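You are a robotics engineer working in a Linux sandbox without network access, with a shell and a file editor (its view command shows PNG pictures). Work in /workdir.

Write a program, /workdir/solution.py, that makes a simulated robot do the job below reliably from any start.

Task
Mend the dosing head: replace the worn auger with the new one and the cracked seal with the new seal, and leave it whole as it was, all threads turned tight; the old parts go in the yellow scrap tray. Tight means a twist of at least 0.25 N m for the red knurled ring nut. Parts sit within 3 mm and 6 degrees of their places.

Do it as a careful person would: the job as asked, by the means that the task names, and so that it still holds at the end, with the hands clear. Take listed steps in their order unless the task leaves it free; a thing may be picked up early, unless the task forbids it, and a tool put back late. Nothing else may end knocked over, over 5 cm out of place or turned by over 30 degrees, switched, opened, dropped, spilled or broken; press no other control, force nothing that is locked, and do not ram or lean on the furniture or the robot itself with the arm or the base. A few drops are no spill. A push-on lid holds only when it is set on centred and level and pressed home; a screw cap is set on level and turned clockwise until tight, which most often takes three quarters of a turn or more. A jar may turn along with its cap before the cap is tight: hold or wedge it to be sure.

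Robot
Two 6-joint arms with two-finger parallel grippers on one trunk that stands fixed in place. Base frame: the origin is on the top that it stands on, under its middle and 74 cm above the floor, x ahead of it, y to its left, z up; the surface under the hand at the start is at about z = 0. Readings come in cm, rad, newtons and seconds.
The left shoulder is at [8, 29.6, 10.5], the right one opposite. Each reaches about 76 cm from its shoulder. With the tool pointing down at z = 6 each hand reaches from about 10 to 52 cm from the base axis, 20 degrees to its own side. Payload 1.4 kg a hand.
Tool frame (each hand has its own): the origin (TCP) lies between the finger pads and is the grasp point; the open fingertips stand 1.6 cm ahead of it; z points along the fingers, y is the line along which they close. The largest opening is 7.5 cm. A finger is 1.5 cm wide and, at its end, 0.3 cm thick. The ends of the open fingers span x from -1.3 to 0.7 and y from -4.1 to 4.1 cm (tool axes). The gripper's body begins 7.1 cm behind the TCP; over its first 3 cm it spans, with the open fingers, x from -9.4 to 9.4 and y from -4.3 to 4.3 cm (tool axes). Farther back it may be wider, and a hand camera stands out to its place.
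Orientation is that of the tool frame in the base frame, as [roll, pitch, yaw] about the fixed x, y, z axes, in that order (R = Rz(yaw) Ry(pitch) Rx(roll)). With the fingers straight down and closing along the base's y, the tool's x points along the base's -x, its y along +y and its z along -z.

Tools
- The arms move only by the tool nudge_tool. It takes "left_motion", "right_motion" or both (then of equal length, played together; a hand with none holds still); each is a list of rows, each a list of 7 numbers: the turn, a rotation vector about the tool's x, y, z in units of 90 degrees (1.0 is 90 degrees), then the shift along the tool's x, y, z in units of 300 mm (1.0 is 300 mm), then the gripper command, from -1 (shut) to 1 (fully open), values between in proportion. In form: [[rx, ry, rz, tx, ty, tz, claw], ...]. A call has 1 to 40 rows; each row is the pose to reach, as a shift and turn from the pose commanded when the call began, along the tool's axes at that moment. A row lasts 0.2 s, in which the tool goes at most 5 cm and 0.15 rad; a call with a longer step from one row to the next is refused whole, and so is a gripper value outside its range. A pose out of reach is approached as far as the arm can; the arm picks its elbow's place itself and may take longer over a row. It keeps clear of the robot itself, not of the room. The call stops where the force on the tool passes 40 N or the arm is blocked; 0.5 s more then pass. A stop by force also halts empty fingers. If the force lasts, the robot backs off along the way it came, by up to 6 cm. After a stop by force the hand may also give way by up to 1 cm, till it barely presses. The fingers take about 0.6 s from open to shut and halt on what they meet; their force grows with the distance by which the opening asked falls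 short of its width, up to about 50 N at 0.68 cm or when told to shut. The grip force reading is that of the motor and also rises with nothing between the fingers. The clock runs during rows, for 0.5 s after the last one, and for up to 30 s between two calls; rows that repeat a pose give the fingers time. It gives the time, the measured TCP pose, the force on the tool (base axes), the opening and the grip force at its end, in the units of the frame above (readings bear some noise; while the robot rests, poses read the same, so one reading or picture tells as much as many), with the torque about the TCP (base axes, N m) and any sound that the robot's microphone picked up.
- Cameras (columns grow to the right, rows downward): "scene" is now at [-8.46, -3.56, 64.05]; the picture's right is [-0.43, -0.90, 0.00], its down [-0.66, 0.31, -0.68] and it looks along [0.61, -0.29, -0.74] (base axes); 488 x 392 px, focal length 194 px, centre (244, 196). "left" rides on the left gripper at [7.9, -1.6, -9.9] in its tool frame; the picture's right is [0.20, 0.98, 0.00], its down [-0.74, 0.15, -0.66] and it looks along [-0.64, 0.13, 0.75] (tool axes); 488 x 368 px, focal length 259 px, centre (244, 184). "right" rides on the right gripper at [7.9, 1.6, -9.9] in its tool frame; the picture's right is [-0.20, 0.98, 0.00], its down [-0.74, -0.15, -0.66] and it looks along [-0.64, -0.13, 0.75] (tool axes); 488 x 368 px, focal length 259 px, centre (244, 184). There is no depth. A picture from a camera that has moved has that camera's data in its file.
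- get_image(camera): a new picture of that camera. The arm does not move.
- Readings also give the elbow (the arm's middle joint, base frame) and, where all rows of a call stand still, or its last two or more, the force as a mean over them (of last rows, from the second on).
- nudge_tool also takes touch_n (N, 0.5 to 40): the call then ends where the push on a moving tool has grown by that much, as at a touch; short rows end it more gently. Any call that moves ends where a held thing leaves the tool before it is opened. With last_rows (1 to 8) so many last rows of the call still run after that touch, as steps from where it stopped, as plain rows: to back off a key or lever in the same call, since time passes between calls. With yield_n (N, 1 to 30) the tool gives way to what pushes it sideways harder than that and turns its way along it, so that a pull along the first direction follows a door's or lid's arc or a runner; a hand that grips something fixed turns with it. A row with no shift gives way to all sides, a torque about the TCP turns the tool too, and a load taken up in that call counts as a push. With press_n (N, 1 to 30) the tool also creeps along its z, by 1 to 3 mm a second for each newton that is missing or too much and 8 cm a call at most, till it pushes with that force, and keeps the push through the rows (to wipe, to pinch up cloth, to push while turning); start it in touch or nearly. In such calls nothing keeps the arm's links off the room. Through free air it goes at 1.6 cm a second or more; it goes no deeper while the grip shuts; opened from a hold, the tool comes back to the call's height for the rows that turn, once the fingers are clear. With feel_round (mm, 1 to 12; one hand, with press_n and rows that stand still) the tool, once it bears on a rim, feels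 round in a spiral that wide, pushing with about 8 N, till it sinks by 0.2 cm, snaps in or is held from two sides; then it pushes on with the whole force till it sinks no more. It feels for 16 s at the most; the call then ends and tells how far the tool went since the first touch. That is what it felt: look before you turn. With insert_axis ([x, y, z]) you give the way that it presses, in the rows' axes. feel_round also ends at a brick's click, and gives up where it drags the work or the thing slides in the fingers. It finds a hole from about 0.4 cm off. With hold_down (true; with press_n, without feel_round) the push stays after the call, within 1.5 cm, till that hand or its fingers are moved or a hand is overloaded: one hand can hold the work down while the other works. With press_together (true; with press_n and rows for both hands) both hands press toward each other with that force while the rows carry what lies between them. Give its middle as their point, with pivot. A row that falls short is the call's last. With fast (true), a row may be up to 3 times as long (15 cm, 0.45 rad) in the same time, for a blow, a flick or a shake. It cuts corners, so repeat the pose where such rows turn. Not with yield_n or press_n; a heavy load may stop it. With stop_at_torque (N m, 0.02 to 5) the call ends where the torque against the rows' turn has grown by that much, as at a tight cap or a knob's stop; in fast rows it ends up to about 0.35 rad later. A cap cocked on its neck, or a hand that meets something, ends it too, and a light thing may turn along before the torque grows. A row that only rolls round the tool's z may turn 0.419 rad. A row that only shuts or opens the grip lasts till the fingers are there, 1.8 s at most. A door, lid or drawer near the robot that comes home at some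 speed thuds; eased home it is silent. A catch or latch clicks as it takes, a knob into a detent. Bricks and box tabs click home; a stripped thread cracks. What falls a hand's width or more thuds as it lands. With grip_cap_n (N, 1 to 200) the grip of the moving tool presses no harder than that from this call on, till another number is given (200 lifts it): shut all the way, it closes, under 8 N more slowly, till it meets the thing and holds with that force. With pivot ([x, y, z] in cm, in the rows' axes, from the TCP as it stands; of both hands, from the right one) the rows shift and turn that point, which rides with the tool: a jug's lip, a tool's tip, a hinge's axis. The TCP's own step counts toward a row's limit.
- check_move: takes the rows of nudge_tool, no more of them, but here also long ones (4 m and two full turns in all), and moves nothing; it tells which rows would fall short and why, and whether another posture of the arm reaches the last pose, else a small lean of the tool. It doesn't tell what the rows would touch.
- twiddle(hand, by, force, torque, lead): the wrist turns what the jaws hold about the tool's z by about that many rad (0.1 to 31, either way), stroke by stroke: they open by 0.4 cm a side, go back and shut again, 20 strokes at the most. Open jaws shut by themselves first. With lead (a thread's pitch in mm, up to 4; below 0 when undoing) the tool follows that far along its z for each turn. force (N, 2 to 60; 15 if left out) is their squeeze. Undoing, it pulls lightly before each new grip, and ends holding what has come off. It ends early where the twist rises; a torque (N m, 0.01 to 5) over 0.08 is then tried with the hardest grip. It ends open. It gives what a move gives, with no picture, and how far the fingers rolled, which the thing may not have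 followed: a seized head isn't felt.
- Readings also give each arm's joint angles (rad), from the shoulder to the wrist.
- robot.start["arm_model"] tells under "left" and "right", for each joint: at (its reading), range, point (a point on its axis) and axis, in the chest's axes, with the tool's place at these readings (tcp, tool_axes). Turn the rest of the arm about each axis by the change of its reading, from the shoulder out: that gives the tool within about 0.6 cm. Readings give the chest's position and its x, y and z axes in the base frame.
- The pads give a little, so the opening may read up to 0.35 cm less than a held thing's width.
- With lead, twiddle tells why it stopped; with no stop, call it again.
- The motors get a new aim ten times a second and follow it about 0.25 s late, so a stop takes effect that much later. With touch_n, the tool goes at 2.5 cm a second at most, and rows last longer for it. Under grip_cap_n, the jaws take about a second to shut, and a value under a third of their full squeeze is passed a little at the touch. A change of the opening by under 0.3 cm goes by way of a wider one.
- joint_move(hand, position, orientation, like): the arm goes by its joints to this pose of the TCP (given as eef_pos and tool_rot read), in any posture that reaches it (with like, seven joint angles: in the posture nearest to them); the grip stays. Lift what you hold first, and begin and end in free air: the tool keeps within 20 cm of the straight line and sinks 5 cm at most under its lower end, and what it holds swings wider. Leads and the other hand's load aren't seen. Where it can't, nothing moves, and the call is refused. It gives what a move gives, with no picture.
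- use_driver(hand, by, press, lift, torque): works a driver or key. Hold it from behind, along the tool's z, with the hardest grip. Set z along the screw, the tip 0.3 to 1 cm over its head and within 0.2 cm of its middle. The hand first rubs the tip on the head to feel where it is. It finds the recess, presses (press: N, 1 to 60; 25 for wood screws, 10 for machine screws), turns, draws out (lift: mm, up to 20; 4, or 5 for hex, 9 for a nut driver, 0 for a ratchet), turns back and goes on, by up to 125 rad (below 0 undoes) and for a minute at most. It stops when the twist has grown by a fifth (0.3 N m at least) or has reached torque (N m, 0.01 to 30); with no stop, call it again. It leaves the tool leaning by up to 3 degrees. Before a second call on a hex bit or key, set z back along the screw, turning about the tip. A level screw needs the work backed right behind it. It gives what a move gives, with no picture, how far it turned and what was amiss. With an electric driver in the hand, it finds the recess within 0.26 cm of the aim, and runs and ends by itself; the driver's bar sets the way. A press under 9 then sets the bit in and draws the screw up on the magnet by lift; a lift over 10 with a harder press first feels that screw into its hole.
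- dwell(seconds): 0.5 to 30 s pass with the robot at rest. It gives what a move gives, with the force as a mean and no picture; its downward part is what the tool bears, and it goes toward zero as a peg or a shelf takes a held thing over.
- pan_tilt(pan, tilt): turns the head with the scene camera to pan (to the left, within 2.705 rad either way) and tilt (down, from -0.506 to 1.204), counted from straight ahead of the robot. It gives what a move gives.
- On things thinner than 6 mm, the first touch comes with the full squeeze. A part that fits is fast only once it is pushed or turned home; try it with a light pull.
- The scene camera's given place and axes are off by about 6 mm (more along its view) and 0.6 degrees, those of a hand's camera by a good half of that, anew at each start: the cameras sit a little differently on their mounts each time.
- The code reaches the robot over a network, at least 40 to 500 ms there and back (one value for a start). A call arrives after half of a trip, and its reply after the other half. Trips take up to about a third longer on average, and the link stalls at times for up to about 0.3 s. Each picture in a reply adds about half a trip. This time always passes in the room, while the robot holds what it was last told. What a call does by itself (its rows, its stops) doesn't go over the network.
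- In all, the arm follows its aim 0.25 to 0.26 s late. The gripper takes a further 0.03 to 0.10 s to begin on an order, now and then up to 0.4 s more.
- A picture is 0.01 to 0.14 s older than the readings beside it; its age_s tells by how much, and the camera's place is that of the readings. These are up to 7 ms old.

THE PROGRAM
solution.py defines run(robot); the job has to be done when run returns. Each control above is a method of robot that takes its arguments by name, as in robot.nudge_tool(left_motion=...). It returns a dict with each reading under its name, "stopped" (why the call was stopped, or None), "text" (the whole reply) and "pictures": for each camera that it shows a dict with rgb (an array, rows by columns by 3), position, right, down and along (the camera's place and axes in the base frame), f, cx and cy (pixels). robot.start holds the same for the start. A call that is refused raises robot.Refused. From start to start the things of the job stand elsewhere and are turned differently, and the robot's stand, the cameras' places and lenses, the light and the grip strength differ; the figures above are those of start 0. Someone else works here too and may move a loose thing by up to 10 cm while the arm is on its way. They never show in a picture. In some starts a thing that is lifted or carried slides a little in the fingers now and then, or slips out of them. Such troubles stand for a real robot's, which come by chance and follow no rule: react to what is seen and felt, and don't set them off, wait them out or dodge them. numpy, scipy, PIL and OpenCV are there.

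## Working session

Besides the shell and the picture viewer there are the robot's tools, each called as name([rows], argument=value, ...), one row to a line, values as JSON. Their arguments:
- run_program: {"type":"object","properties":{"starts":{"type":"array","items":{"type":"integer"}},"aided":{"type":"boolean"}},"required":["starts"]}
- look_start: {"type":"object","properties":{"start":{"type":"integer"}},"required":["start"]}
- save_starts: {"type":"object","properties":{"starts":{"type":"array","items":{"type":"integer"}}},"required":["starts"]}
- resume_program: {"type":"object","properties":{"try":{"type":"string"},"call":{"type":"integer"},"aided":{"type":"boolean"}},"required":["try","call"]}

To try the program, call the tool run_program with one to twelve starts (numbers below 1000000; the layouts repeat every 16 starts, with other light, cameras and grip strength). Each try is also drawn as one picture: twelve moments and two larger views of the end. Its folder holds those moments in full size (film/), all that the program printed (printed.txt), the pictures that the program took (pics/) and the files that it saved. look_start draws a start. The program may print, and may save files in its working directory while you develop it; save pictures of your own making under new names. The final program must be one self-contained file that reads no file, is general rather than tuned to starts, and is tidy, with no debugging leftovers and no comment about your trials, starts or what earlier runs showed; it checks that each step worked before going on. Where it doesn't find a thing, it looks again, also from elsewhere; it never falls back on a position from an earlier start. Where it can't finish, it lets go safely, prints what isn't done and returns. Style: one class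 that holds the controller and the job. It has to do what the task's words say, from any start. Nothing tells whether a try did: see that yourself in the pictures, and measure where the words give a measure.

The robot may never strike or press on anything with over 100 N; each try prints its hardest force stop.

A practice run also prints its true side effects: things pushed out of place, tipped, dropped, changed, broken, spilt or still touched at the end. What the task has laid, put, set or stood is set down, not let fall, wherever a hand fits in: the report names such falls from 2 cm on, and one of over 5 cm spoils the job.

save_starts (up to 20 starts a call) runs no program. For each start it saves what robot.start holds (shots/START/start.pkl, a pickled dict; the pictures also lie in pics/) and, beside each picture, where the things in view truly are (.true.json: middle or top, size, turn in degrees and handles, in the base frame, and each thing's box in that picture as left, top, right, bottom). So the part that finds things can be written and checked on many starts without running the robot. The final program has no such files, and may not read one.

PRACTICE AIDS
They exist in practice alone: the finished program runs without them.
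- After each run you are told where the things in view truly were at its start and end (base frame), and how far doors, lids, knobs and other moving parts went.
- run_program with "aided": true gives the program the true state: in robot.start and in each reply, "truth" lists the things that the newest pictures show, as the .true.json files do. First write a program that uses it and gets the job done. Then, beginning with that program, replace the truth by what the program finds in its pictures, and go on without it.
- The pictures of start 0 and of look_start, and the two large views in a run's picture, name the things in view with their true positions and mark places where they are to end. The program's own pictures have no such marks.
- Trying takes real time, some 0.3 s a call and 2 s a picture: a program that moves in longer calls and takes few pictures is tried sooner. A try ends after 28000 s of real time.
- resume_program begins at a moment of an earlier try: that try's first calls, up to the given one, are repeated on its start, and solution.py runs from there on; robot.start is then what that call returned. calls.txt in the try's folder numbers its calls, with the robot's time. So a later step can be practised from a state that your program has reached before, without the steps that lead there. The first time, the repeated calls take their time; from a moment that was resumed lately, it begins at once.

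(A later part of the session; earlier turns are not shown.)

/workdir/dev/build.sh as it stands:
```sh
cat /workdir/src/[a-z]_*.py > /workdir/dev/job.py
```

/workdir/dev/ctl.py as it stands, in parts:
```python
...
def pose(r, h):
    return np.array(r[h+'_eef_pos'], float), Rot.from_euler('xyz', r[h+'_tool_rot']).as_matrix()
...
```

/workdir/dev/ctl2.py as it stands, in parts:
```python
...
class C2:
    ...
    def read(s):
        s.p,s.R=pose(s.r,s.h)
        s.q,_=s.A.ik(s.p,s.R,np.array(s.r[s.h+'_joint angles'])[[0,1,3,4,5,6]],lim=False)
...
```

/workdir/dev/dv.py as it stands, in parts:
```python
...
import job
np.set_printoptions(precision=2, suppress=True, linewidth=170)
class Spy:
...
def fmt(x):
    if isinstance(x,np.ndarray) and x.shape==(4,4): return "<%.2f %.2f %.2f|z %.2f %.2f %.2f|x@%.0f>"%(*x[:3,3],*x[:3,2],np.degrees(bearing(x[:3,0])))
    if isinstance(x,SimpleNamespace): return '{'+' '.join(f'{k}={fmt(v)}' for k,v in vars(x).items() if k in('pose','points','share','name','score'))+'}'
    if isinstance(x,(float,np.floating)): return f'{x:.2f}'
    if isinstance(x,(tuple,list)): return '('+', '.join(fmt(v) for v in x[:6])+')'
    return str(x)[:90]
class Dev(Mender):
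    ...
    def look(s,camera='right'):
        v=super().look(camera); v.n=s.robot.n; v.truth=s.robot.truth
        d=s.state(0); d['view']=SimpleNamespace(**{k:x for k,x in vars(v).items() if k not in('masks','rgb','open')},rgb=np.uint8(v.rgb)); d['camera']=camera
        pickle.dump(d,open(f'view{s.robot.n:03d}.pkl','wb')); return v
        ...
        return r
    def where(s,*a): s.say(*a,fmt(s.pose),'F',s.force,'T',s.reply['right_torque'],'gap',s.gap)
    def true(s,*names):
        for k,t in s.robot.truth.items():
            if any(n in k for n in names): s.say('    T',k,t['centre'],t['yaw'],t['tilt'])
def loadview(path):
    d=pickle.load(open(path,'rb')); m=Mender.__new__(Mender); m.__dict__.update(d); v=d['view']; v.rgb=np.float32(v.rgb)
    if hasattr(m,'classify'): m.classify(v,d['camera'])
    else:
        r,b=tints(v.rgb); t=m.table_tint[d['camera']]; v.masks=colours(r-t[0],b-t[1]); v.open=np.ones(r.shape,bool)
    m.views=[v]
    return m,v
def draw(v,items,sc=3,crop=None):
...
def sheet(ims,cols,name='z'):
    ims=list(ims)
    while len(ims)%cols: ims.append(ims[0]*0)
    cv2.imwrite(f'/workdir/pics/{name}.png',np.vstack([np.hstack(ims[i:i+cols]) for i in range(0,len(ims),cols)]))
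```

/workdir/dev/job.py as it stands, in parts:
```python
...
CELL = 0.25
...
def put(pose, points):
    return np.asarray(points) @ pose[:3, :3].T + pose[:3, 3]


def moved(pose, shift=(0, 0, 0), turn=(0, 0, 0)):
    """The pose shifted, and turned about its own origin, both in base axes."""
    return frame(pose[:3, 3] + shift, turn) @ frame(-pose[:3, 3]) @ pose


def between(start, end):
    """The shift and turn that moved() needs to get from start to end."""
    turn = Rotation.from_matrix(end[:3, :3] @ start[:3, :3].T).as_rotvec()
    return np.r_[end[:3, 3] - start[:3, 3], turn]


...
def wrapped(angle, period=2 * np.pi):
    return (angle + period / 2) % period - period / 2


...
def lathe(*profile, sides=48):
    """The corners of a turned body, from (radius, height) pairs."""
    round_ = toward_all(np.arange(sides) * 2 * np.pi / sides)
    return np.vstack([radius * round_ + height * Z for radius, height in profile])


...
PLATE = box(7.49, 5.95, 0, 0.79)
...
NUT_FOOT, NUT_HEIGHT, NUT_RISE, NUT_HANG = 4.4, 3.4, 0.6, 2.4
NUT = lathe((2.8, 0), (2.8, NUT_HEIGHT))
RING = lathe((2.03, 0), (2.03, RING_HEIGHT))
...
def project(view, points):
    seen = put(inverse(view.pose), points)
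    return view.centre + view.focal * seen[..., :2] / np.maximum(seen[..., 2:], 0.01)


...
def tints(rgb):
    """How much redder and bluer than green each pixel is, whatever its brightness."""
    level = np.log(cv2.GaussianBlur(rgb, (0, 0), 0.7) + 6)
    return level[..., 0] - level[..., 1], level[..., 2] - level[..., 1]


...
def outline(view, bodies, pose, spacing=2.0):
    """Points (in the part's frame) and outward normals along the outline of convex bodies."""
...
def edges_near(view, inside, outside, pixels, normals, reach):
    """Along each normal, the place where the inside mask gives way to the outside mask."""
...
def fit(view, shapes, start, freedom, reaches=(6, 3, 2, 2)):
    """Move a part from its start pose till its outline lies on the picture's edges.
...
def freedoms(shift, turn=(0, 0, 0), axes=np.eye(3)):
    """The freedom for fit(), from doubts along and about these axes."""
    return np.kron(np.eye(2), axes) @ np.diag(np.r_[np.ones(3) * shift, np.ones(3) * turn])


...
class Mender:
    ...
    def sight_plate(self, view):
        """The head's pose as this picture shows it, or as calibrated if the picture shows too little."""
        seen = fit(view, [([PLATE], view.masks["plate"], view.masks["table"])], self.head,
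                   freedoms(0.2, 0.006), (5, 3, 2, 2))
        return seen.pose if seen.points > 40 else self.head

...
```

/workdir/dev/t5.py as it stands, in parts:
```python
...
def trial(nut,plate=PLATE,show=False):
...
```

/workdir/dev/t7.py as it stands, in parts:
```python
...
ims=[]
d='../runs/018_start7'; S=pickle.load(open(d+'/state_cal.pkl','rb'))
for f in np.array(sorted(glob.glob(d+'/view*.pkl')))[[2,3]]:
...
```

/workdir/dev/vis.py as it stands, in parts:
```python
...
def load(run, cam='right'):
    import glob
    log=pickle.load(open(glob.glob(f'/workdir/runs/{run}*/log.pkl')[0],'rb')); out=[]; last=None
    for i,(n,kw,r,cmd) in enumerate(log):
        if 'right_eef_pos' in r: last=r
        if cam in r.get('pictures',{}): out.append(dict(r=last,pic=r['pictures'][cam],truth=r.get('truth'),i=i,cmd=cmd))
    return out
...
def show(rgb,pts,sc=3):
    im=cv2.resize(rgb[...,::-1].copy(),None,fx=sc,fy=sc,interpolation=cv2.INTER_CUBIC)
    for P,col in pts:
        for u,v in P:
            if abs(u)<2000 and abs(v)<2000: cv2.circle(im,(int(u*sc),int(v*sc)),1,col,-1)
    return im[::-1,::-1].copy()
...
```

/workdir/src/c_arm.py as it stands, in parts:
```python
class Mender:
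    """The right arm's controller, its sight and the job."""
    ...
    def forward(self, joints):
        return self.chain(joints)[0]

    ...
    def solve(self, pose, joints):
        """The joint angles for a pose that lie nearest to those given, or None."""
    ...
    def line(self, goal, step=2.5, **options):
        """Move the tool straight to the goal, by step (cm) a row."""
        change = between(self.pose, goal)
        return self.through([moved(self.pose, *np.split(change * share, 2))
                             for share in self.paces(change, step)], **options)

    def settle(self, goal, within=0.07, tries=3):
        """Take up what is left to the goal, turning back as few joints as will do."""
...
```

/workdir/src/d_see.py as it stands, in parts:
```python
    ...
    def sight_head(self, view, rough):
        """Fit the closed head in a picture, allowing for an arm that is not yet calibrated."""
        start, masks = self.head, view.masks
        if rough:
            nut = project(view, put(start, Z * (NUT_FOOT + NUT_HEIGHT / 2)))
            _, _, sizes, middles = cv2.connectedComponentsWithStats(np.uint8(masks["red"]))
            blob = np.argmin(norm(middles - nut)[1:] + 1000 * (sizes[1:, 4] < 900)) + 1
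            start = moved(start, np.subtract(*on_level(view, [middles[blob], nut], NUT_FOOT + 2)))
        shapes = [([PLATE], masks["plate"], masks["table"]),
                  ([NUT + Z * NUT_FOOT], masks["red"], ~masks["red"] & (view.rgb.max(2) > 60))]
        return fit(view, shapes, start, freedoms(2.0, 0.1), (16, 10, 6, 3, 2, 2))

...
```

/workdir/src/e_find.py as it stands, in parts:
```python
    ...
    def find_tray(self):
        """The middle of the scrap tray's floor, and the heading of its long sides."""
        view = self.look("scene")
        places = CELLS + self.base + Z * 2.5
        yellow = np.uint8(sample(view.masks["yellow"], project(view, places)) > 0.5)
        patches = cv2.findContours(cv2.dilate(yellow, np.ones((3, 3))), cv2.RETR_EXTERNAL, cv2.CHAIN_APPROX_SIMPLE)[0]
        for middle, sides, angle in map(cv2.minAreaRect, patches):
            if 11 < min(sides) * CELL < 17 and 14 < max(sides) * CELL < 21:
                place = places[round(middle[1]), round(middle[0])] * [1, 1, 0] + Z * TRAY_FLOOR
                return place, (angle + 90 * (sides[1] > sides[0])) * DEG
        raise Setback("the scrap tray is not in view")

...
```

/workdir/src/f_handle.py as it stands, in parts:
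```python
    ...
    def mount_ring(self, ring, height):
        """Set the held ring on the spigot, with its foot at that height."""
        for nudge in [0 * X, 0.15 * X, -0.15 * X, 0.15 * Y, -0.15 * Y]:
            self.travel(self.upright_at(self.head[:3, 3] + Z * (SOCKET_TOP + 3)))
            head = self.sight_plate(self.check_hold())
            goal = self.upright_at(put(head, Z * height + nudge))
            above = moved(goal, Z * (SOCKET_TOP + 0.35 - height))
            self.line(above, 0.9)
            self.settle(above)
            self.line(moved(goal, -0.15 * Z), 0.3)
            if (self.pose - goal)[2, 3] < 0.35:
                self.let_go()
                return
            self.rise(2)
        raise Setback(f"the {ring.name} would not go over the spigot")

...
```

```bash
cd /workdir; cat runs/023*/dev.txt | cut -c1-200
```

```text
15 26s head <33.15 -20.26 0.00|z 0.00 0.00 1.00|x@-45>
15 26s SAVED cal
19 35s sight_plate -> <32.78 -20.39 0.17|z 0.00 -0.00 1.00|x@-45>
50 100s SAVED loose
53 105s sight tube <33.15 -20.26 5.00|z 0.00 0.00 1.00|x@-45> (0.40, 0.40, 0.25) -> <33.33 -20.33 4.88|z -0.01 -0.01 1.00|x@-45>
56 110s grip <33.33 -20.30 12.55|z 0.48 0.17 -0.86|x@-161> F [1.57 0.61 1.67] T [-0.03, 0.11, 0.0] gap 2.62
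59 114s hold <4.19 0.04 7.14|z -0.50 -0.00 -0.87|x@-113> -> <4.14 -0.01 7.04|z -0.48 -0.00 -0.88|x@-113>
59 114s free_spot 24 16 -> [ 24.49 -45.49   0.  ]
62 124s let go <25.04 -45.84 5.87|z 0.38 -0.32 -0.87|x@140> F [-1.4  0.7  4.6] T [0.04, 0.09, -0.05] gap 2.62
65 127s     T dosing tube [25.5, -45.5, 3.6] -100.0 0
65 127s SAVED parked
72 139s grip <33.18 -20.28 11.81|z 0.73 0.26 -0.64|x@-161> F [1.2  0.98 0.69] T [-0.04, 0.03, -0.01] gap 1.8
75 142s find_tray -> ([19.49 -4.74  0.4 ], 2.37)
79 151s let go <18.79 -1.25 4.27|z -0.12 -0.13 -0.98|x@-134> F [2.4 1.3 6.2] T [-0.2, 0.1, 0.07] gap 1.8
82 154s     T worn auger [18.2, -3.6, 1.3] -43.0 90
82 154s SAVED worn
85 159s sight brass ring <33.15 -20.26 6.00|z 0.00 0.00 1.00|x@-45> (0.60, 0.60, 0.20) -> <32.74 -20.56 6.58|z -0.01 -0.00 1.00|x@-45>
85 159s roomiest 5.70 [0.  0.  2.5] -> <32.88 -20.51 8.38|z 0.00 0.00 -1.00|x@-161>
87 161s sight brass ring <32.74 -20.56 6.58|z -0.01 -0.00 1.00|x@-45> (0.40, 0.40, 0.25) -> <32.81 -20.36 6.62|z -0.01 -0.01 1.00|x@-45>
90 165s grip <32.92 -20.22 8.45|z 0.02 0.01 -1.00|x@-161> F [ 0.41 -0.12  1.83] T [0.05, -0.01, 0.03] gap 3.99
92 167s hold <0.18 0.01 1.82|z -0.01 -0.01 -1.00|x@-116> -> <0.10 -0.01 2.14|z 0.02 -0.00 -1.00|x@-116>
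92 167s free_spot 22 11 -> [ 39.99 -34.99   0.  ]
94 173s let go <40.32 -34.82 2.47|z -0.01 0.00 -1.00|x@172> F [0.4 0.2 5.1] T [-0.01, -0.05, 0.08] gap 3.99
97 176s SAVED brass
100 181s sight cracked seal <33.15 -20.26 5.20|z 0.00 0.00 1.00|x@-45> (0.60, 0.60, 0.20) -> <32.78 -20.37 5.71|z -0.01 -0.00 1.00|x@-45>
100 181s roomiest 5.71 [0.  0.  2.5] -> <32.92 -20.31 7.51|z 0.00 0.00 -1.00|x@-160>
102 184s sight cracked seal <32.78 -20.37 5.71|z -0.01 -0.00 1.00|x@-45> (0.40, 0.40, 0.25) -> <32.69 -20.41 5.86|z -0.01 -0.00 1.00|x@-45>
107 191s grip <32.75 -20.37 7.57|z 0.01 0.01 -1.00|x@-160> F [1.37 0.85 0.5 ] T [-0.02, 0.01, 0.01] gap 3.99
109 192s hold <0.09 -0.02 1.71|z 0.00 0.01 -1.00|x@-115> -> <0.02 0.02 1.76|z -0.01 0.01 -1.00|x@-115>
110 192s find_tray -> ([19.49 -4.74  0.4 ], 2.36)
114 200s let go <21.59 -6.97 2.87|z -0.01 0.00 -1.00|x@-135> F [0.2 0.1 9.1] T [0.13, -0.02, -0.03] gap 3.99
117 204s     T cracked seal [22.3, -6.8, 0.8] -17.0 0
117 204s SAVED old
120 210s sight new seal <35.08 -40.64 -0.00|z 0.00 0.00 1.00|x@0> (0.60, 0.60, 0.20) -> <33.90 -40.91 0.37|z 0.00 -0.01 1.00|x@0>
120 210s roomiest 5.70 [0.  0.  2.5] -> <34.04 -40.96 2.17|z 0.00 -0.00 -1.00|x@159>
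122 213s sight new seal <33.90 -40.91 0.37|z 0.00 -0.01 1.00|x@0> (0.40, 0.40, 0.25) -> <33.73 -40.75 0.66|z 0.01 -0.01 1.00|x@0>
127 220s grip <33.76 -40.79 2.23|z 0.00 -0.01 -1.00|x@159> F [ 1.4  -0.66  0.23] T [0.06, -0.03, 0.0] gap 4.05
129 222s hold <0.05 0.02 1.57|z -0.01 -0.01 -1.00|x@159> -> <0.02 0.02 1.61|z -0.02 -0.02 -1.00|x@159>
131 225s hold <0.02 0.02 1.61|z -0.02 -0.02 -1.00|x@159> -> <0.01 0.02 1.63|z -0.02 -0.01 -1.00|x@159>
131 225s sight_plate -> <32.90 -20.36 0.25|z -0.00 -0.00 1.00|x@-45>
136 233s let go <32.76 -20.28 7.37|z 0.02 0.00 -1.00|x@-161> F [ 0.8 -0.2  5.5] T [0.04, 0.11, 0.0] gap 4.05
139 236s     T new seal [33.6, -20.1, 5.6] 104.0 0
139 236s SAVED seal
142 241s sight brass ring <40.20 -34.81 0.34|z -0.01 0.00 1.00|x@-73> (0.60, 0.60, 0.20) -> <40.10 -34.98 0.52|z -0.01 0.00 1.00|x@-73>
142 241s roomiest 5.64 [0.  0.  2.5] -> <40.25 -35.01 2.32|z 0.00 -0.00 -1.00|x@172>
144 243s sight brass ring <40.10 -34.98 0.52|z -0.01 0.00 1.00|x@-73> (0.40, 0.40, 0.25) -> <40.07 -35.05 0.50|z -0.01 0.01 1.00|x@-73>
149 251s grip <40.19 -35.07 2.12|z 0.00 -0.00 -1.00|x@172> F [-0.35  0.4   3.57] T [-0.1, -0.05, 0.05] gap 4.01
151 252s hold <0.13 -0.01 1.62|z 0.00 0.00 -1.00|x@-116> -> <0.04 0.00 1.82|z 0.02 0.01 -1.00|x@-115>
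153 256s hold <0.04 0.00 1.82|z 0.02 0.01 -1.00|x@-115> -> <-0.06 -0.02 1.92|z 0.01 0.01 -1.00|x@-115>
153 256s sight_plate -> <32.75 -20.28 0.24|z 0.00 -0.00 1.00|x@-45>
159 264s hold <-0.06 -0.02 1.92|z 0.01 0.01 -1.00|x@-115> -> <-0.10 -0.04 1.98|z 0.03 0.01 -1.00|x@-115>
159 264s sight_plate -> <32.82 -20.44 0.16|z 0.00 -0.00 1.00|x@-45>
167 274s hold <-0.10 -0.04 1.98|z 0.03 0.01 -1.00|x@-115> -> <-0.12 -0.04 1.99|z 0.03 0.01 -1.00|x@-115>
167 274s sight_plate -> <32.77 -20.40 0.21|z -0.00 -0.00 1.00|x@-45>
175 285s hold <-0.12 -0.04 1.99|z 0.03 0.01 -1.00|x@-115> -> <-0.11 -0.03 1.98|z 0.03 0.01 -1.00|x@-115>
175 285s sight_plate -> <32.81 -20.46 0.17|z 0.00 -0.01 1.00|x@-45>
180 292s let go <32.92 -20.37 8.34|z -0.02 0.00 -1.00|x@-160> F [ 0.5 -0.2  0.4] T [-0.02, 0.04, -0.01] gap 4.01
183 295s SAVED rings
15 28s head <33.78 -19.97 0.00|z 0.00 0.00 1.00|x@-45>
15 28s SAVED cal
19 38s sight_plate -> <33.50 -20.10 0.22|z 0.00 -0.00 1.00|x@-44>
48 104s SAVED loose
51 110s sight tube <33.78 -19.97 5.00|z 0.00 0.00 1.00|x@-45> (0.40, 0.40, 0.25) -> <33.66 -20.20 5.10|z -0.01 0.01 1.00|x@-45>
53 114s grip <33.60 -20.13 12.80|z 0.47 0.18 -0.87|x@-160> F [1.71 0.66 1.55] T [-0.03, 0.04, -0.02] gap 2.66
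56 119s hold <4.14 -0.15 7.19|z -0.50 0.02 -0.87|x@-113> -> <3.98 -0.04 7.26|z -0.52 0.01 -0.85|x@-112>
56 119s free_spot 24 16 -> [ 29.5  -35.51   0.  ]
59 129s let go <29.48 -35.31 6.00|z 0.51 -0.11 -0.85|x@166> F [-1.7  1.2  6.9] T [0.04, 0.27, -0.07] gap 2.66
62 133s     T dosing tube [29.5, -35.5, 3.6] -82.0 0
62 133s SAVED parked
69 146s grip <33.81 -19.98 11.84|z 0.72 0.27 -0.64|x@-161> F [1.5  0.89 0.69] T [-0.06, 0.03, 0.0] gap 1.79
72 148s find_tray -> ([17.75 -4.26  0.4 ], 2.36)
76 158s let go <17.07 -0.68 4.36|z -0.13 -0.13 -0.98|x@-135> F [3.2 2.6 7. ] T [-0.24, 0.15, -0.03] gap 1.79
79 163s     T worn auger [15.8, -3.1, 1.4] -44.0 90
79 163s SAVED worn
82 169s sight brass ring <33.78 -19.97 6.00|z 0.00 0.00 1.00|x@-45> (0.60, 0.60, 0.20) -> <33.38 -20.25 6.68|z -0.01 -0.00 1.00|x@-45>
82 169s roomiest 5.67 [0.  0.  2.5] -> <33.52 -20.20 8.48|z 0.00 0.00 -1.00|x@-160>
84 171s sight brass ring <33.38 -20.25 6.68|z -0.01 -0.00 1.00|x@-45> (0.40, 0.40, 0.25) -> <33.44 -20.04 6.67|z -0.00 -0.00 1.00|x@-45>
87 177s grip <33.54 -19.96 8.40|z 0.01 0.00 -1.00|x@-161> F [ 0.12 -0.48  3.21] T [0.1, -0.02, 0.0] gap 4.01
89 179s hold <0.14 0.01 1.73|z -0.01 -0.00 -1.00|x@-116> -> <0.07 -0.00 1.91|z 0.01 0.00 -1.00|x@-116>
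89 179s free_spot 22 11 -> [ 21.5  -46.01   0.  ]
91 187s let go <21.75 -45.81 2.38|z -0.01 0.01 -1.00|x@134> F [ 0.2 -0.5 11.4] T [-0.21, -0.01, 0.02] gap 4.04
94 192s SAVED brass
97 199s sight cracked seal <33.78 -19.97 5.20|z 0.00 0.00 1.00|x@-45> (0.60, 0.60, 0.20) -> <33.51 -20.11 5.66|z -0.00 -0.00 1.00|x@-45>
97 199s roomiest 5.64 [0.  0.  2.5] -> <33.65 -20.06 7.46|z 0.00 0.00 -1.00|x@-160>
99 202s sight cracked seal <33.51 -20.11 5.66|z -0.00 -0.00 1.00|x@-45> (0.40, 0.40, 0.25) -> <33.43 -20.11 5.93|z -0.01 -0.00 1.00|x@-45>
102 207s grip <33.59 -19.90 7.67|z 0.00 0.00 -1.00|x@-160> F [ 0.69 -0.22  3.12] T [-0.04, -0.04, -0.03] gap 4.0
104 209s hold <0.23 -0.00 1.74|z 0.00 0.00 -1.00|x@-115> -> <0.25 0.01 1.79|z -0.03 -0.01 -1.00|x@-115>
105 209s find_tray -> ([17.75 -4.26  0.4 ], 2.36)
109 218s let go <20.09 -6.35 2.99|z 0.00 0.00 -1.00|x@-135> F [1.  1.2 9.3] T [0.1, 0.01, -0.01] gap 4.0
112 222s     T cracked seal [20.0, -6.5, 0.8] -19.0 0
112 222s SAVED old
115 228s sight new seal <44.10 -14.71 -0.00|z 0.00 0.00 1.00|x@0> (0.60, 0.60, 0.20) -> <44.55 -15.08 0.48|z -0.01 -0.01 1.00|x@-0>
115 228s roomiest 5.61 [0.  0.  2.5] -> <44.69 -15.02 2.28|z 0.00 0.00 -1.00|x@-159>
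117 231s sight new seal <44.55 -15.08 0.48|z -0.01 -0.01 1.00|x@-0> (0.40, 0.40, 0.25) -> <44.44 -15.08 0.72|z -0.01 -0.00 1.00|x@-0>
122 239s grip <44.50 -15.07 2.30|z 0.01 -0.01 -1.00|x@-159> F [ 0.75 -0.06 -0.07] T [0.01, 0.02, 0.02] gap 4.04
124 241s hold <0.06 0.02 1.59|z 0.00 -0.01 -1.00|x@-159> -> <0.05 0.02 1.62|z 0.01 -0.02 -1.00|x@-159>
126 244s hold <0.05 0.02 1.62|z 0.01 -0.02 -1.00|x@-159> -> <0.12 0.01 1.55|z -0.02 -0.02 -1.00|x@-159>
126 244s sight_plate -> <33.63 -20.21 0.25|z -0.00 -0.00 1.00|x@-45>
134 256s hold <0.12 0.01 1.55|z -0.02 -0.02 -1.00|x@-159> -> <0.11 0.01 1.54|z -0.02 -0.02 -1.00|x@-159>
134 256s sight_plate -> <33.56 -20.07 0.23|z 0.00 -0.00 1.00|x@-44>
142 269s hold <0.11 0.01 1.54|z -0.02 -0.02 -1.00|x@-159> -> <0.11 0.02 1.53|z -0.02 -0.02 -1.00|x@-159>
142 269s sight_plate -> <33.55 -20.07 0.21|z 0.00 -0.00 1.00|x@-44>
150 281s hold <0.11 0.02 1.53|z -0.02 -0.02 -1.00|x@-159> -> <0.10 0.01 1.54|z -0.02 -0.02 -1.00|x@-159>
150 281s sight_plate -> <33.55 -20.10 0.19|z 0.00 -0.00 1.00|x@-45>
158 294s hold <0.10 0.01 1.54|z -0.02 -0.02 -1.00|x@-159> -> <0.14 0.01 1.56|z -0.11 -0.02 -0.99|x@-159>
158 294s sight_plate -> <33.39 -20.00 0.25|z 0.00 -0.00 1.00|x@-44>
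164 304s Traceback (most recent call last):
  File "solution.py", line 28, in run
    m.pick_ring(seal); m.mount_ring(seal,5.2); m.save('seal')
                       ~~~~~~~~~~~~^^^^^^^^^^
  File "/workdir/dev/job.py", line 874, in mount_ring
    raise Setback(f"the {ring.name} would not go over the spigot")
job.Setback: the new seal would not go over the spigot
```

```bash
cd /workdir/dev; cat > t8.py <<'E'
from dv import *
ims=[]
for run,n in (('023_start2',85),('023_start2',87),('023_start7',84)):
    m,v=loadview(f'../runs/{run}/view{n:03d}.pkl')
    s=fit(v,[([PLATE],v.masks['plate'],v.masks['table'])],m.head,freedoms(1,0.05),(5,3,2,2)); print(fmt(s),np.sqrt(np.diag(s.doubt)))
    ims.append(draw(v,[([PLATE],s.pose,(0,0,255)),([RING+Z*6],s.pose,(0,255,255)),([RING+Z*5.2],s.pose,(255,0,255)),([lathe((1,6.8),(1,7.3))],s.pose,(255,255,0))],4,(put(s.pose,3*Z),125))[100:])
sheet(ims[:2],2)
E
python t8.py
```

```text
{pose=<32.86 -20.58 0.18|z -0.00 -0.01 1.00|x@-45> points=227 share=0.73} [0.01 0.02 0.03 0.01 0.01 0.  ]
{pose=<33.01 -20.38 0.23|z -0.00 -0.01 1.00|x@-45> points=257 share=0.73} [0.01 0.01 0.02 0.   0.01 0.  ]
{pose=<33.62 -20.05 0.22|z 0.00 -0.00 1.00|x@-44> points=251 share=0.69} [0.01 0.01 0.02 0.   0.01 0.  ]
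```

View /workdir/pics/z.png

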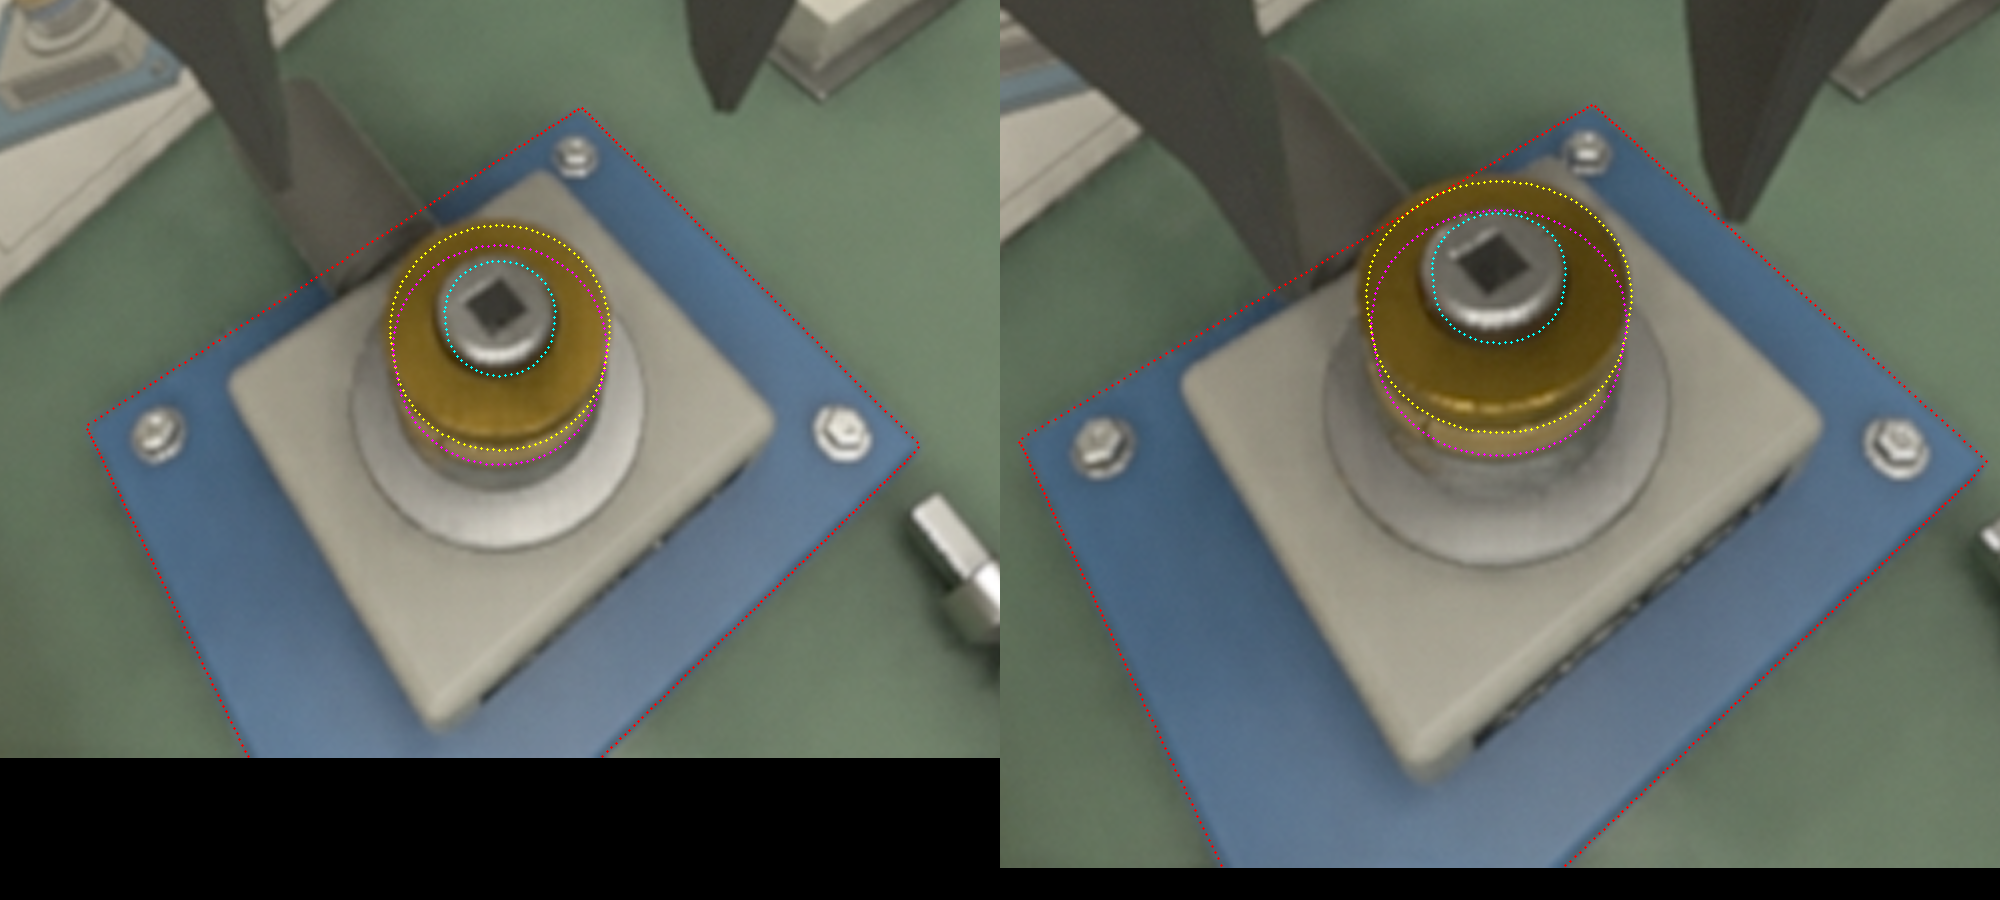

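```bash
cd /workdir/dev; cat > t9.py <<'E'
from dv import *
import sys
def edges(v,body,ins,out,pose):
    s=fit(v,[([body],ins,out)],pose,freedoms(0.5,0.01),(8,4,2,2))
    P,N=outline(v,[body],s.pose); E,ok=edges_near(v,ins,out,project(v,put(s.pose,P)),N,2)
    ok&=abs(((project(v,put(s.pose,P))-E)*N).sum(1))<1.2
    return P[ok],N[ok],E[ok]
for run,ns in (('023_start2',{85:'brass',87:'brass',97:'tan',100:'tan',102:'tan',139:'blue',183:'brass',131:0,153:'blue'}),('023_start7',{82:'brass',84:'brass',94:'tan',97:'tan',99:'tan',126:0})):
    D=[]; S=pickle.load(open(f'../runs/{run}/state_cal.pkl','rb'))
    for n in list(range(3,16,2))+list(ns):
        m,v=loadview(f'../runs/{run}/view{n:03d}.pkl'); v.pose=m.forward(v.reading+S['zero'])@S['mount']
        sh=[('p',*edges(v,PLATE,v.masks['plate'],v.masks['table'],S['head']))]
        c=ns.get(n)
        if c in('brass','tan'): k=v.masks[c]&v.open; sh.append((c,*edges(v,RING+Z*(6 if c=='brass' else 5.2),k,~k&v.open,S['head'])))
        D.append((n,v,sh))
    def res(x,free):
        g=np.zeros(7); g[free]=x[:len(free)]; out=[]
        k1,sa,sb,hp,rb,rt,bias=g
        for i,(n,v,sh) in enumerate(D):
            d=x[len(free)+6*i:][:6]; H=moved(S['head'],d[:3],d[3:])
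            for c,P,N,E in sh:
                Q=P*[1+sa/7.49,1+sb/5.95,1+hp/.79] if c=='p' else P*[*[1+(rb if c=='brass' else rt)/2.03]*2,1]
                u=(project(v,put(H,Q))-v.centre)/v.focal; u=u*(1+k1*(u**2).sum(1,keepdims=True))
                out.append((((u*v.focal+v.centre-E)*N).sum(1)+bias)/0.5)
            out.append(d/[.12,.12,.12,.004,.004,.004])
        return np.concatenate(out)
    for free in ([],[0],[4,5],[1,2,3,4,5],[0,1,2,3,4,5],[1,2,3,4,5,6]):
        r=least_squares(res,np.zeros(len(free)+6*len(D)),args=(free,),loss='soft_l1',x_scale=0.01,max_nfev=12)
        np.set_printoptions(precision=3); print(run,free,r.x[:len(free)],'cost %.0f'%r.cost,len(r.fun)); np.set_printoptions(precision=2)
        if free==[1,2,3,4,5]: print(np.c_[[n for n,_,_ in D],r.x[len(free):].reshape(-1,6)*[1,1,1,57,57,57]])
E
python t9.py
```

```text
023_start2 [] [] cost 3014 3751
023_start2 [0] [0.023] cost 1122 3751
023_start2 [4, 5] [0.074 0.085] cost 2212 3751
023_start2 [1, 2, 3, 4, 5] [ 0.084  0.11  -0.084  0.083  0.101] cost 1165 3751
[[  3.     0.04   0.01   0.01  -0.89   1.72   0.25]
 [  5.     0.04  -0.05   0.01   0.65   0.64  -0.09]
 [  7.     0.12   0.05   0.07   0.06   3.83   0.75]
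 [  9.     0.07  -0.06   0.     0.09   1.02   0.04]
 [ 11.     0.03  -0.01  -0.03  -1.57  -0.61  -0.19]
 [ 13.     0.01   0.03  -0.01  -0.78   0.27  -0.21]
 [ 15.    -0.06   0.06   0.02  -2.48   0.15  -0.51]
 [ 85.    -0.14  -0.25  -0.04  -0.05   0.11  -0.3 ]
 [ 87.    -0.02  -0.08   0.05  -0.25   0.23   0.08]
 [ 97.    -0.25   0.25   0.01  -5.35  -5.48   0.45]
 [100.    -0.19  -0.1   -0.03  -0.28   0.53   0.27]
 [102.    -0.07  -0.09  -0.     0.04   0.19  -0.01]
 [139.    -0.13  -0.01   0.03  -0.3   -0.26   0.07]
 [183.    -0.16  -0.17   0.02  -0.12   1.04  -0.02]
 [131.    -0.13  -0.05   0.    -0.69  -0.25   0.02]
 [153.    -0.26  -0.    -0.02  -0.03   0.07   0.21]]
023_start2 [0, 1, 2, 3, 4, 5] [ 0.021  0.026  0.045 -0.073  0.069  0.09 ] cost 754 3751
023_start2 [1, 2, 3, 4, 5, 6] [ 0.083  0.109 -0.084  0.082  0.1    0.013] cost 1174 3751
023_start7 [] [] cost 870 2752
023_start7 [0] [-0.002] cost 832 2752
023_start7 [4, 5] [0.075 0.075] cost 499 2752
023_start7 [1, 2, 3, 4, 5] [ 0.07   0.078 -0.111  0.094  0.093] cost 507 2752
[[  3.     0.09  -0.    -0.03  -0.42   0.97   0.29]
 [  5.     0.07  -0.07   0.01   0.54   0.05   0.09]
 [  7.     0.22  -0.01   0.09  -0.2    0.55   0.28]
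 [  9.     0.07  -0.03  -0.03   0.06   0.51  -0.05]
 [ 11.     0.05   0.    -0.02  -0.83  -0.23  -0.11]
 [ 13.     0.04   0.02  -0.05   0.     0.31  -0.04]
 [ 15.    -0.18   0.2    0.03  -0.93  -0.19  -0.37]
 [ 82.    -0.2   -0.25   0.08  -0.23   0.29  -0.13]
 [ 84.    -0.08  -0.03   0.13  -0.33   0.36   0.02]
 [ 94.    -0.     0.    -0.     0.    -0.    -0.  ]
 [ 97.    -0.2   -0.12   0.05  -0.48   0.89   0.4 ]
 [ 99.    -0.08  -0.07   0.15   0.01   0.51  -0.13]
 [126.    -0.07  -0.21   0.1   -0.17  -0.43  -0.24]]
023_start7 [0, 1, 2, 3, 4, 5] [ 0.006  0.054  0.071 -0.159  0.085  0.085] cost 427 2752
023_start7 [1, 2, 3, 4, 5, 6] [ 0.071  0.079 -0.11   0.094  0.094 -0.01 ] cost 507 2752
```

```bash
cd /workdir/dev; cat > t10.py <<'E'
from dv import *
import sys
from scipy.sparse import lil_matrix
def edges(v,body,ins,out,pose):
    s=fit(v,[([body],ins,out)],pose,freedoms(0.5,0.02),(8,4,3,3))
    P,N=outline(v,[body],s.pose); E,ok=edges_near(v,ins,out,project(v,put(s.pose,P)),N,3)
    ok&=abs(((project(v,put(s.pose,P))-E)*N).sum(1))<2
    return P[ok],N[ok],E[ok]
np.set_printoptions(precision=3)
for run in ('018_start0','018_start2','018_start5','018_start7','018_start12','018_start13'):
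    D=[]; S=pickle.load(open(f'../runs/{run}/state_cal.pkl','rb'))
    for n in list(range(3,16,2)):
        m,v=loadview(f'../runs/{run}/view{n:03d}.pkl'); v.pose=m.forward(v.reading+S['zero'])@S['mount']
        k=v.masks['red']&v.open
        D.append((n,v,[('p',*edges(v,PLATE,v.masks['plate'],v.masks['table'],S['head'])),('n',*edges(v,lathe((2.8,6.3),(2.8,7.7)),k,~k&v.open,S['head']))]))
    def res(x,free):
        g=np.zeros(10); g[free]=x[:len(free)]; out=[]
        k1,sa,sb,hp,rn,hn,f,cx,cy,k2=g
        for i,(n,v,sh) in enumerate(D):
            d=x[len(free)+6*i:][:6]; H=moved(S['head'],d[:3],d[3:])
            for c,P,N,E in sh:
                Q=P*[1+sa/7.49,1+sb/5.95,1+hp/.79] if c=='p' else P*[*[1+rn/2.8]*2,1]+Z*hn
                u=(project(v,put(H,Q))-v.centre)/v.focal; r2=(u**2).sum(1,keepdims=True); u=u*(1+f+k1*r2+k2*r2**2)
                out.append(((u*v.focal+v.centre+[cx*100,cy*100]-E)*N).sum(1)/0.5)
            out.append(d/[.3,.3,.3,.02,.02,.02])
        return np.concatenate(out)
    print(run,'f',v.focal)
    for free in ([1,2,3,4,5],[1,2,3,4,5,0],[1,2,3,4,5,6],[1,2,3,4,5,0,6]):
        r=least_squares(res,np.zeros(len(free)+6*len(D)),args=(free,),loss='soft_l1',x_scale=0.01,max_nfev=10)
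        print('  ',free[5:],r.x[:len(free)],'cost %.0f'%r.cost,len(r.fun))
E
python t10.py
```

```text
018_start0 f 258.7
   [] [-0.026  0.028 -0.155  0.044 -0.082] cost 438 1534
   [0] [-0.033  0.022 -0.156  0.045 -0.092  0.004] cost 438 1534
   [6] [ 0.02   0.065 -0.165  0.062 -0.05  -0.007] cost 436 1534
   [0, 6] [ 0.024  0.067 -0.165  0.062 -0.047 -0.001 -0.007] cost 436 1534
018_start2 f 258.7
   [] [-0.005  0.031 -0.196  0.024 -0.172] cost 457 1526
   [0] [-0.013  0.026 -0.198  0.025 -0.184  0.004] cost 457 1526
   [6] [ 0.009  0.042 -0.198  0.03  -0.162 -0.002] cost 457 1526
   [0, 6] [-0.01   0.028 -0.198  0.026 -0.181  0.004 -0.   ] cost 457 1526
018_start5 f 258.7
   [] [ 0.015  0.05  -0.196  0.027 -0.135] cost 425 1520
   [0] [ 0.003  0.042 -0.201  0.029 -0.157  0.007] cost 423 1520
   [6] [ 0.013  0.048 -0.196  0.027 -0.136  0.   ] cost 425 1520
   [0, 6] [-0.049  0.003 -0.198  0.014 -0.203  0.013  0.006] cost 422 1520
018_start7 f 258.7
   [] [ 0.016  0.064 -0.259  0.035 -0.186] cost 441 1500
   [0] [ 0.005  0.056 -0.261  0.036 -0.203  0.006] cost 439 1500
   [6] [ 0.004  0.054 -0.257  0.03  -0.194  0.002] cost 441 1500
   [0, 6] [-0.056  0.01  -0.259  0.017 -0.255  0.013  0.007] cost 437 1500
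018_start12 f 258.7
   [] [ 0.006  0.049 -0.202  0.04  -0.138] cost 424 1370
   [0] [ 0.004  0.047 -0.202  0.041 -0.141  0.001] cost 424 1370
   [6] [-0.028  0.022 -0.199  0.027 -0.162  0.005] cost 423 1370
   [0, 6] [-0.107 -0.037 -0.196  0.01  -0.239  0.015  0.013] cost 420 1370
018_start13 f 258.7
   [] [ 0.009  0.048 -0.215  0.042 -0.152] cost 481 1541
   [0] [-0.006  0.038 -0.221  0.043 -0.179  0.01 ] cost 479 1541
   [6] [ 0.005  0.045 -0.214  0.04  -0.154  0.001] cost 481 1541
   [0, 6] [-0.07  -0.011 -0.216  0.024 -0.232  0.017  0.008] cost 477 1541
```

```bash
cd /workdir; sed -i 's/^PLATE = .*/PLATE = box(7.5, 6.0, 0.1, 0.7)/; s/^NUT = .*/NUT = lathe((2.84, 0.12), (2.84, NUT_HEIGHT - 0.15))/; s/^RING = .*/RING = lathe((2.1, 0), (2.1, RING_HEIGHT))/' src/a_parts.py; sh dev/build.sh; cd dev; sed -i '/^for r,top/,$d' t5.py; cat >> t5.py <<'E'
trial(lathe((2.84,6),(2.84,7.65)),show=True)
E
python t5.py; sed -n '/^12[2-8] /p;/^13[2-7] /p' ../runs/023_start2/moves.txt | cut -c1-170
python - <<'E'
from dv import *
for run,ns in (('023_start2',{85:'brass',87:'brass',100:'tan',102:'tan',139:'blue',183:'brass',153:'blue'}),('023_start7',{82:'brass',84:'brass',97:'tan',99:'tan'})):
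  for n,c in ns.items():
    m,v=loadview(f'../runs/{run}/view{n:03d}.pkl'); k=v.masks[c]&v.open; z=6 if c=='brass' else 5.2
    p=m.sight_plate(v); s=fit(v,[([RING+Z*z],k,~k&v.open)],m.head,freedoms(1,0.005),(12,6,3,2,2))
    print(n,c,p[:3,3]-m.head[:3,3],s.pose[:3,3]-m.head[:3,3],s.points,round(s.share,2))
E
```

```text
rms mm [0.66 0.76 0.44] deg [0.19 0.38 0.19] heads [ 39.89 -27.22  33.62 -20.66  32.95 -20.66  33.   -20.23  32.67 -20.5   33.72 -20.  ]
[[-0.26 -0.06 -0.17  0.17 -0.05  0.26  0.56  0.27  0.41]
 [-0.33  0.39  0.44 -0.09  0.36  0.03  0.29  0.27  0.12]
 [ 0.07  0.26  0.07  0.14 -0.83  0.19  0.47  0.17  0.2 ]
 [ 0.39 -0.89 -0.08  0.03  0.3  -0.1   0.52  0.27  0.31]
 [ 1.05 -0.51  0.04 -0.22 -0.07 -0.08  0.21  0.19  0.14]
 [-0.31 -0.54  0.17  0.08  0.01  0.01  0.13  0.28  0.22]
 [-0.75  1.39 -0.75  0.08  0.05 -0.25  0.16  0.39  0.35]]
rms mm [0.71 0.8  0.5 ] deg [0.19 0.17 0.24] heads [ 40.   -27.23  33.68 -20.62  32.92 -20.66  33.   -20.22  32.69 -20.49  33.78 -20.01]
[[ 0.04  0.08 -0.12  0.05 -0.01  0.19  0.39  0.26  0.42]
 [-0.41  0.3   0.46 -0.08  0.16  0.04  0.42  0.27  0.11]
 [ 0.93  0.12  0.47  0.22  0.06  0.44  0.36  0.17  0.27]
 [ 0.17 -1.04 -0.11  0.12  0.14 -0.09  0.38  0.18  0.26]
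 [ 0.85 -0.45 -0.21 -0.15 -0.08 -0.13  0.33  0.04  0.23]
 [-0.38 -0.54  0.13  0.13 -0.08  0.    0.15  0.29  0.18]
 [-0.9   1.52 -0.84 -0.02  0.05 -0.28  0.18  0.41  0.28]]
123 nudge_tool 215s [34.52, -40.62, 2.09] [3.114, 0.031, 2.815] F [-0.2, -0.3, 1.6] T [0.06, 0.01, -0.01] gap 5.7 0.1 
124 nudge_tool 216s [34.48, -40.84, 2.04] [3.128, 0.031, 2.812] F [-0.5, -0.4, 1.4] T [0.07, 0.04, 0.05] gap 5.7 0.1 
125 nudge_tool 217s [34.23, -40.88, 1.94] [3.137, 0.026, 2.812] F [2.2, -1.8, -0.7] T [0.06, 0.0, 0.0] gap 5.7 0.0 
126 nudge_tool 218s [34.24, -40.9, 1.94] [3.136, 0.028, 2.812] F [0.6, -0.8, -0.1] T [0.05, 0.07, 0.0] gap 5.7 0.2 
127 nudge_tool 220s [34.24, -40.9, 1.95] [3.136, 0.028, 2.812] F [1.4, -0.66, 0.23] T [0.06, -0.03, 0.0] gap 4.05 52.4 
128 nudge_tool 222s [34.16, -40.82, 4.89] [3.137, 0.017, 2.812] F [0.6, 0.2, -1.9] T [0.0, -0.03, -0.02] gap 4.05 52.6 
132 nudge_tool 227s [33.66, -20.26, 9.29] [-3.136, 0.052, -2.759] F [2.6, 1.4, 1.1] T [-0.03, 0.05, -0.04] gap 4.05 51.7 
133 nudge_tool 228s [33.55, -20.13, 9.41] [3.136, 0.057, -2.752] F [2.5, 1.6, 1.0] T [-0.03, 0.03, -0.01] gap 4.05 51.5 
134 nudge_tool 229s [33.21, -20.23, 9.33] [3.131, 0.054, -2.751] F [2.7, 1.1, 0.5] T [-0.07, -0.01, -0.02] gap 4.05 51.3 
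135 nudge_tool 230s [33.23, -20.23, 9.31] [3.131, 0.054, -2.751] F [0.4, 0.5, 0.7] T [-0.01, 0.04, -0.03] gap 4.05 51.5 
136 nudge_tool 233s [33.23, -20.04, 7.09] [3.136, 0.045, -2.758] F [0.8, -0.2, 5.5] T [0.04, 0.11, 0.0] gap 4.05 51.7 
137 nudge_tool 234s [33.56, -20.05, 6.81] [-3.14, 0.056, -2.758] F [0.4, 0.0, 2.02] T [-0.01, 0.04, 0.01] gap 5.45 0.0 
85 brass [-0.25 -0.3   0.17] [-0.22 -0.27  0.16] 81 0.9
87 brass [-0.11 -0.1   0.24] [-0.07 -0.06  0.2 ] 87 0.83
100 tan [-0.29 -0.11  0.2 ] [-0.19 -0.08  0.11] 76 0.84
102 tan [-0.16 -0.1   0.18] [-0.21 -0.12  0.26] 74 0.7
139 blue [-0.21 -0.04  0.26] [-0.12  0.01  0.23] 79 0.72
183 brass [-0.26 -0.19  0.25] [ 0.06 -0.15 -0.15] 77 0.77
153 blue [-0.37 -0.    0.24] [-0.25  0.01  0.25] 61 0.62
82 brass [-0.26 -0.26  0.23] [-0.26 -0.25  0.31] 78 0.84
84 brass [-0.13 -0.04  0.24] [-0.09 -0.    0.24] 94 0.87
97 tan [-0.27 -0.13  0.2 ] [-0.14 -0.09  0.14] 74 0.8
99 tan [-0.13 -0.06  0.23] [-0.12 -0.09  0.33] 77 0.69
```

```bash
cd /workdir; python - <<'E'
s=open('dev/dv.py').read()
s=s.replace("    def where(s,*a):","""    def settle(s,goal,*a,**k):
        play=s.play; show=lambda t: print('   ',t,between(goal,s.pose)*[10,10,10,57,57,57],'joints',(s.joints-s.solve(goal,s.joints))*1000,'lead',s.lead*1000,file=s.robot.log,flush=True)
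        def p(aims,**o):
            print('       cmd',(aims[-1]-s.joints-s.lead)*1000,file=s.robot.log); r=play(aims,**o); show('after '); return r
        show('settle'); s.play=p
        try: return super().settle(goal,*a,**k)
        finally: del s.play
    def where(s,*a):""").replace("precision=2, suppress=True, linewidth=170","precision=2, suppress=True, linewidth=250")
open('dev/dv.py','w').write(s)
s=open('src/f_handle.py').read()
s=s.replace("self.line(moved(goal, -0.15 * Z), 0.3)","self.line(moved(goal, -0.2 * Z), 0.3)").replace("[2, 3] < 0.35","[2, 3] < 0.6")
open('src/f_handle.py','w').write(s)
s=open('src/d_see.py').read()
s=s.replace("([NUT + Z * NUT_FOOT], masks","([NUT + Z * NUT_FOOT], masks")
open('src/d_see.py','w').write(s)
s=open('src/e_find.py').read()
s=s.replace("if 11 < min(sides) * CELL < 17 and 14 < max(sides) * CELL < 21:","if 11 < min(sides) * CELL < 18 and 14 < max(sides) * CELL < 22:")
open('src/e_find.py','w').write(s)
E
sh dev/build.sh; cd dev; python - <<'E'
from dv import *
import json
for st in range(16):
    S=pickle.load(open(f'../shots/{st}/start.pkl','rb'))
    class R:
        start=S
        def get_image(s,camera): return S
    m=Mender(R()); T=[t for t in json.load(open(glob.glob(f'../shots/{st}/pics/*scene*.true.json')[0]))['things'] if 'tray' in t['name']][0]
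    v=m.look('scene'); r,b=tints(v.rgb); t=m.table_tint['scene']; u,w=project(v,np.array(T['top'])).astype(int)
    print(st,(r-t[0])[w,u-14:u+15:7],(b-t[1])[w,u-14:u+15:7],end=' ')
    try: p,a=m.find_tray(); print((p-T['top'])[:2],round(np.degrees(wrapped(a,np.pi))-T['yaw']))
    except Setback: print('fail')
E
```

```text
0 [0.45 0.45 0.45 0.47 0.48] [-0.85 -0.78 -0.87 -1.1  -1.14] fail
1 [0.44 0.44 0.44 0.46 0.46] [-0.68 -0.71 -0.79 -0.96 -1.02] fail
2 [0.44 0.44 0.44 0.45 0.45] [-0.71 -0.77 -0.95 -1.03 -1.05] [ 0.79 -0.14] 0
3 [0.45 0.44 0.45 0.45 0.47] [-0.68 -0.75 -0.97 -1.03 -1.07] fail
4 [0.45 0.44 0.46 0.47 0.47] [-0.85 -0.91 -1.08 -1.15 -1.16] [0.55 0.61] 0
5 [0.43 0.44 0.44 0.45 0.45] [-0.67 -0.72 -0.86 -0.97 -1.  ] [ 0.3  -0.14] 0
6 [0.45 0.45 0.46 0.46 0.48] [-0.79 -0.93 -1.   -1.03 -1.06] fail
7 [0.44 0.44 0.43 0.44 0.45] [-0.68 -0.72 -0.76 -0.8  -0.99] fail
8 [0.43 0.44 0.44 0.45 0.46] [-0.69 -0.76 -0.91 -1.01 -1.01] fail
9 [0.44 0.45 0.46 0.47 0.47] [-0.76 -0.84 -1.03 -1.05 -1.17] fail
10 [0.43 0.42 0.43 0.45 0.46] [-0.65 -0.72 -0.86 -0.97 -1.03] fail
11 [0.45 0.45 0.46 0.46 0.48] [-0.76 -0.85 -0.99 -1.05 -1.04] [0.55 0.37] 0
12 [0.43 0.44 0.45 0.45 0.45] [-0.65 -0.78 -0.95 -1.02 -1.04] [ 1.31 -0.9 ] 0
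13 [0.43 0.43 0.44 0.44 0.45] [-0.63 -0.7  -0.84 -1.01 -1.03] fail
14 [0.45 0.44 0.45 0.46 0.47] [-0.7  -0.79 -0.97 -1.01 -1.04] [ 0.8  -0.14] -1
15 [0.44 0.44 0.45 0.45 0.47] [-0.74 -0.87 -0.96 -1.03 -1.04] [ 1.05 -0.15] 0
```

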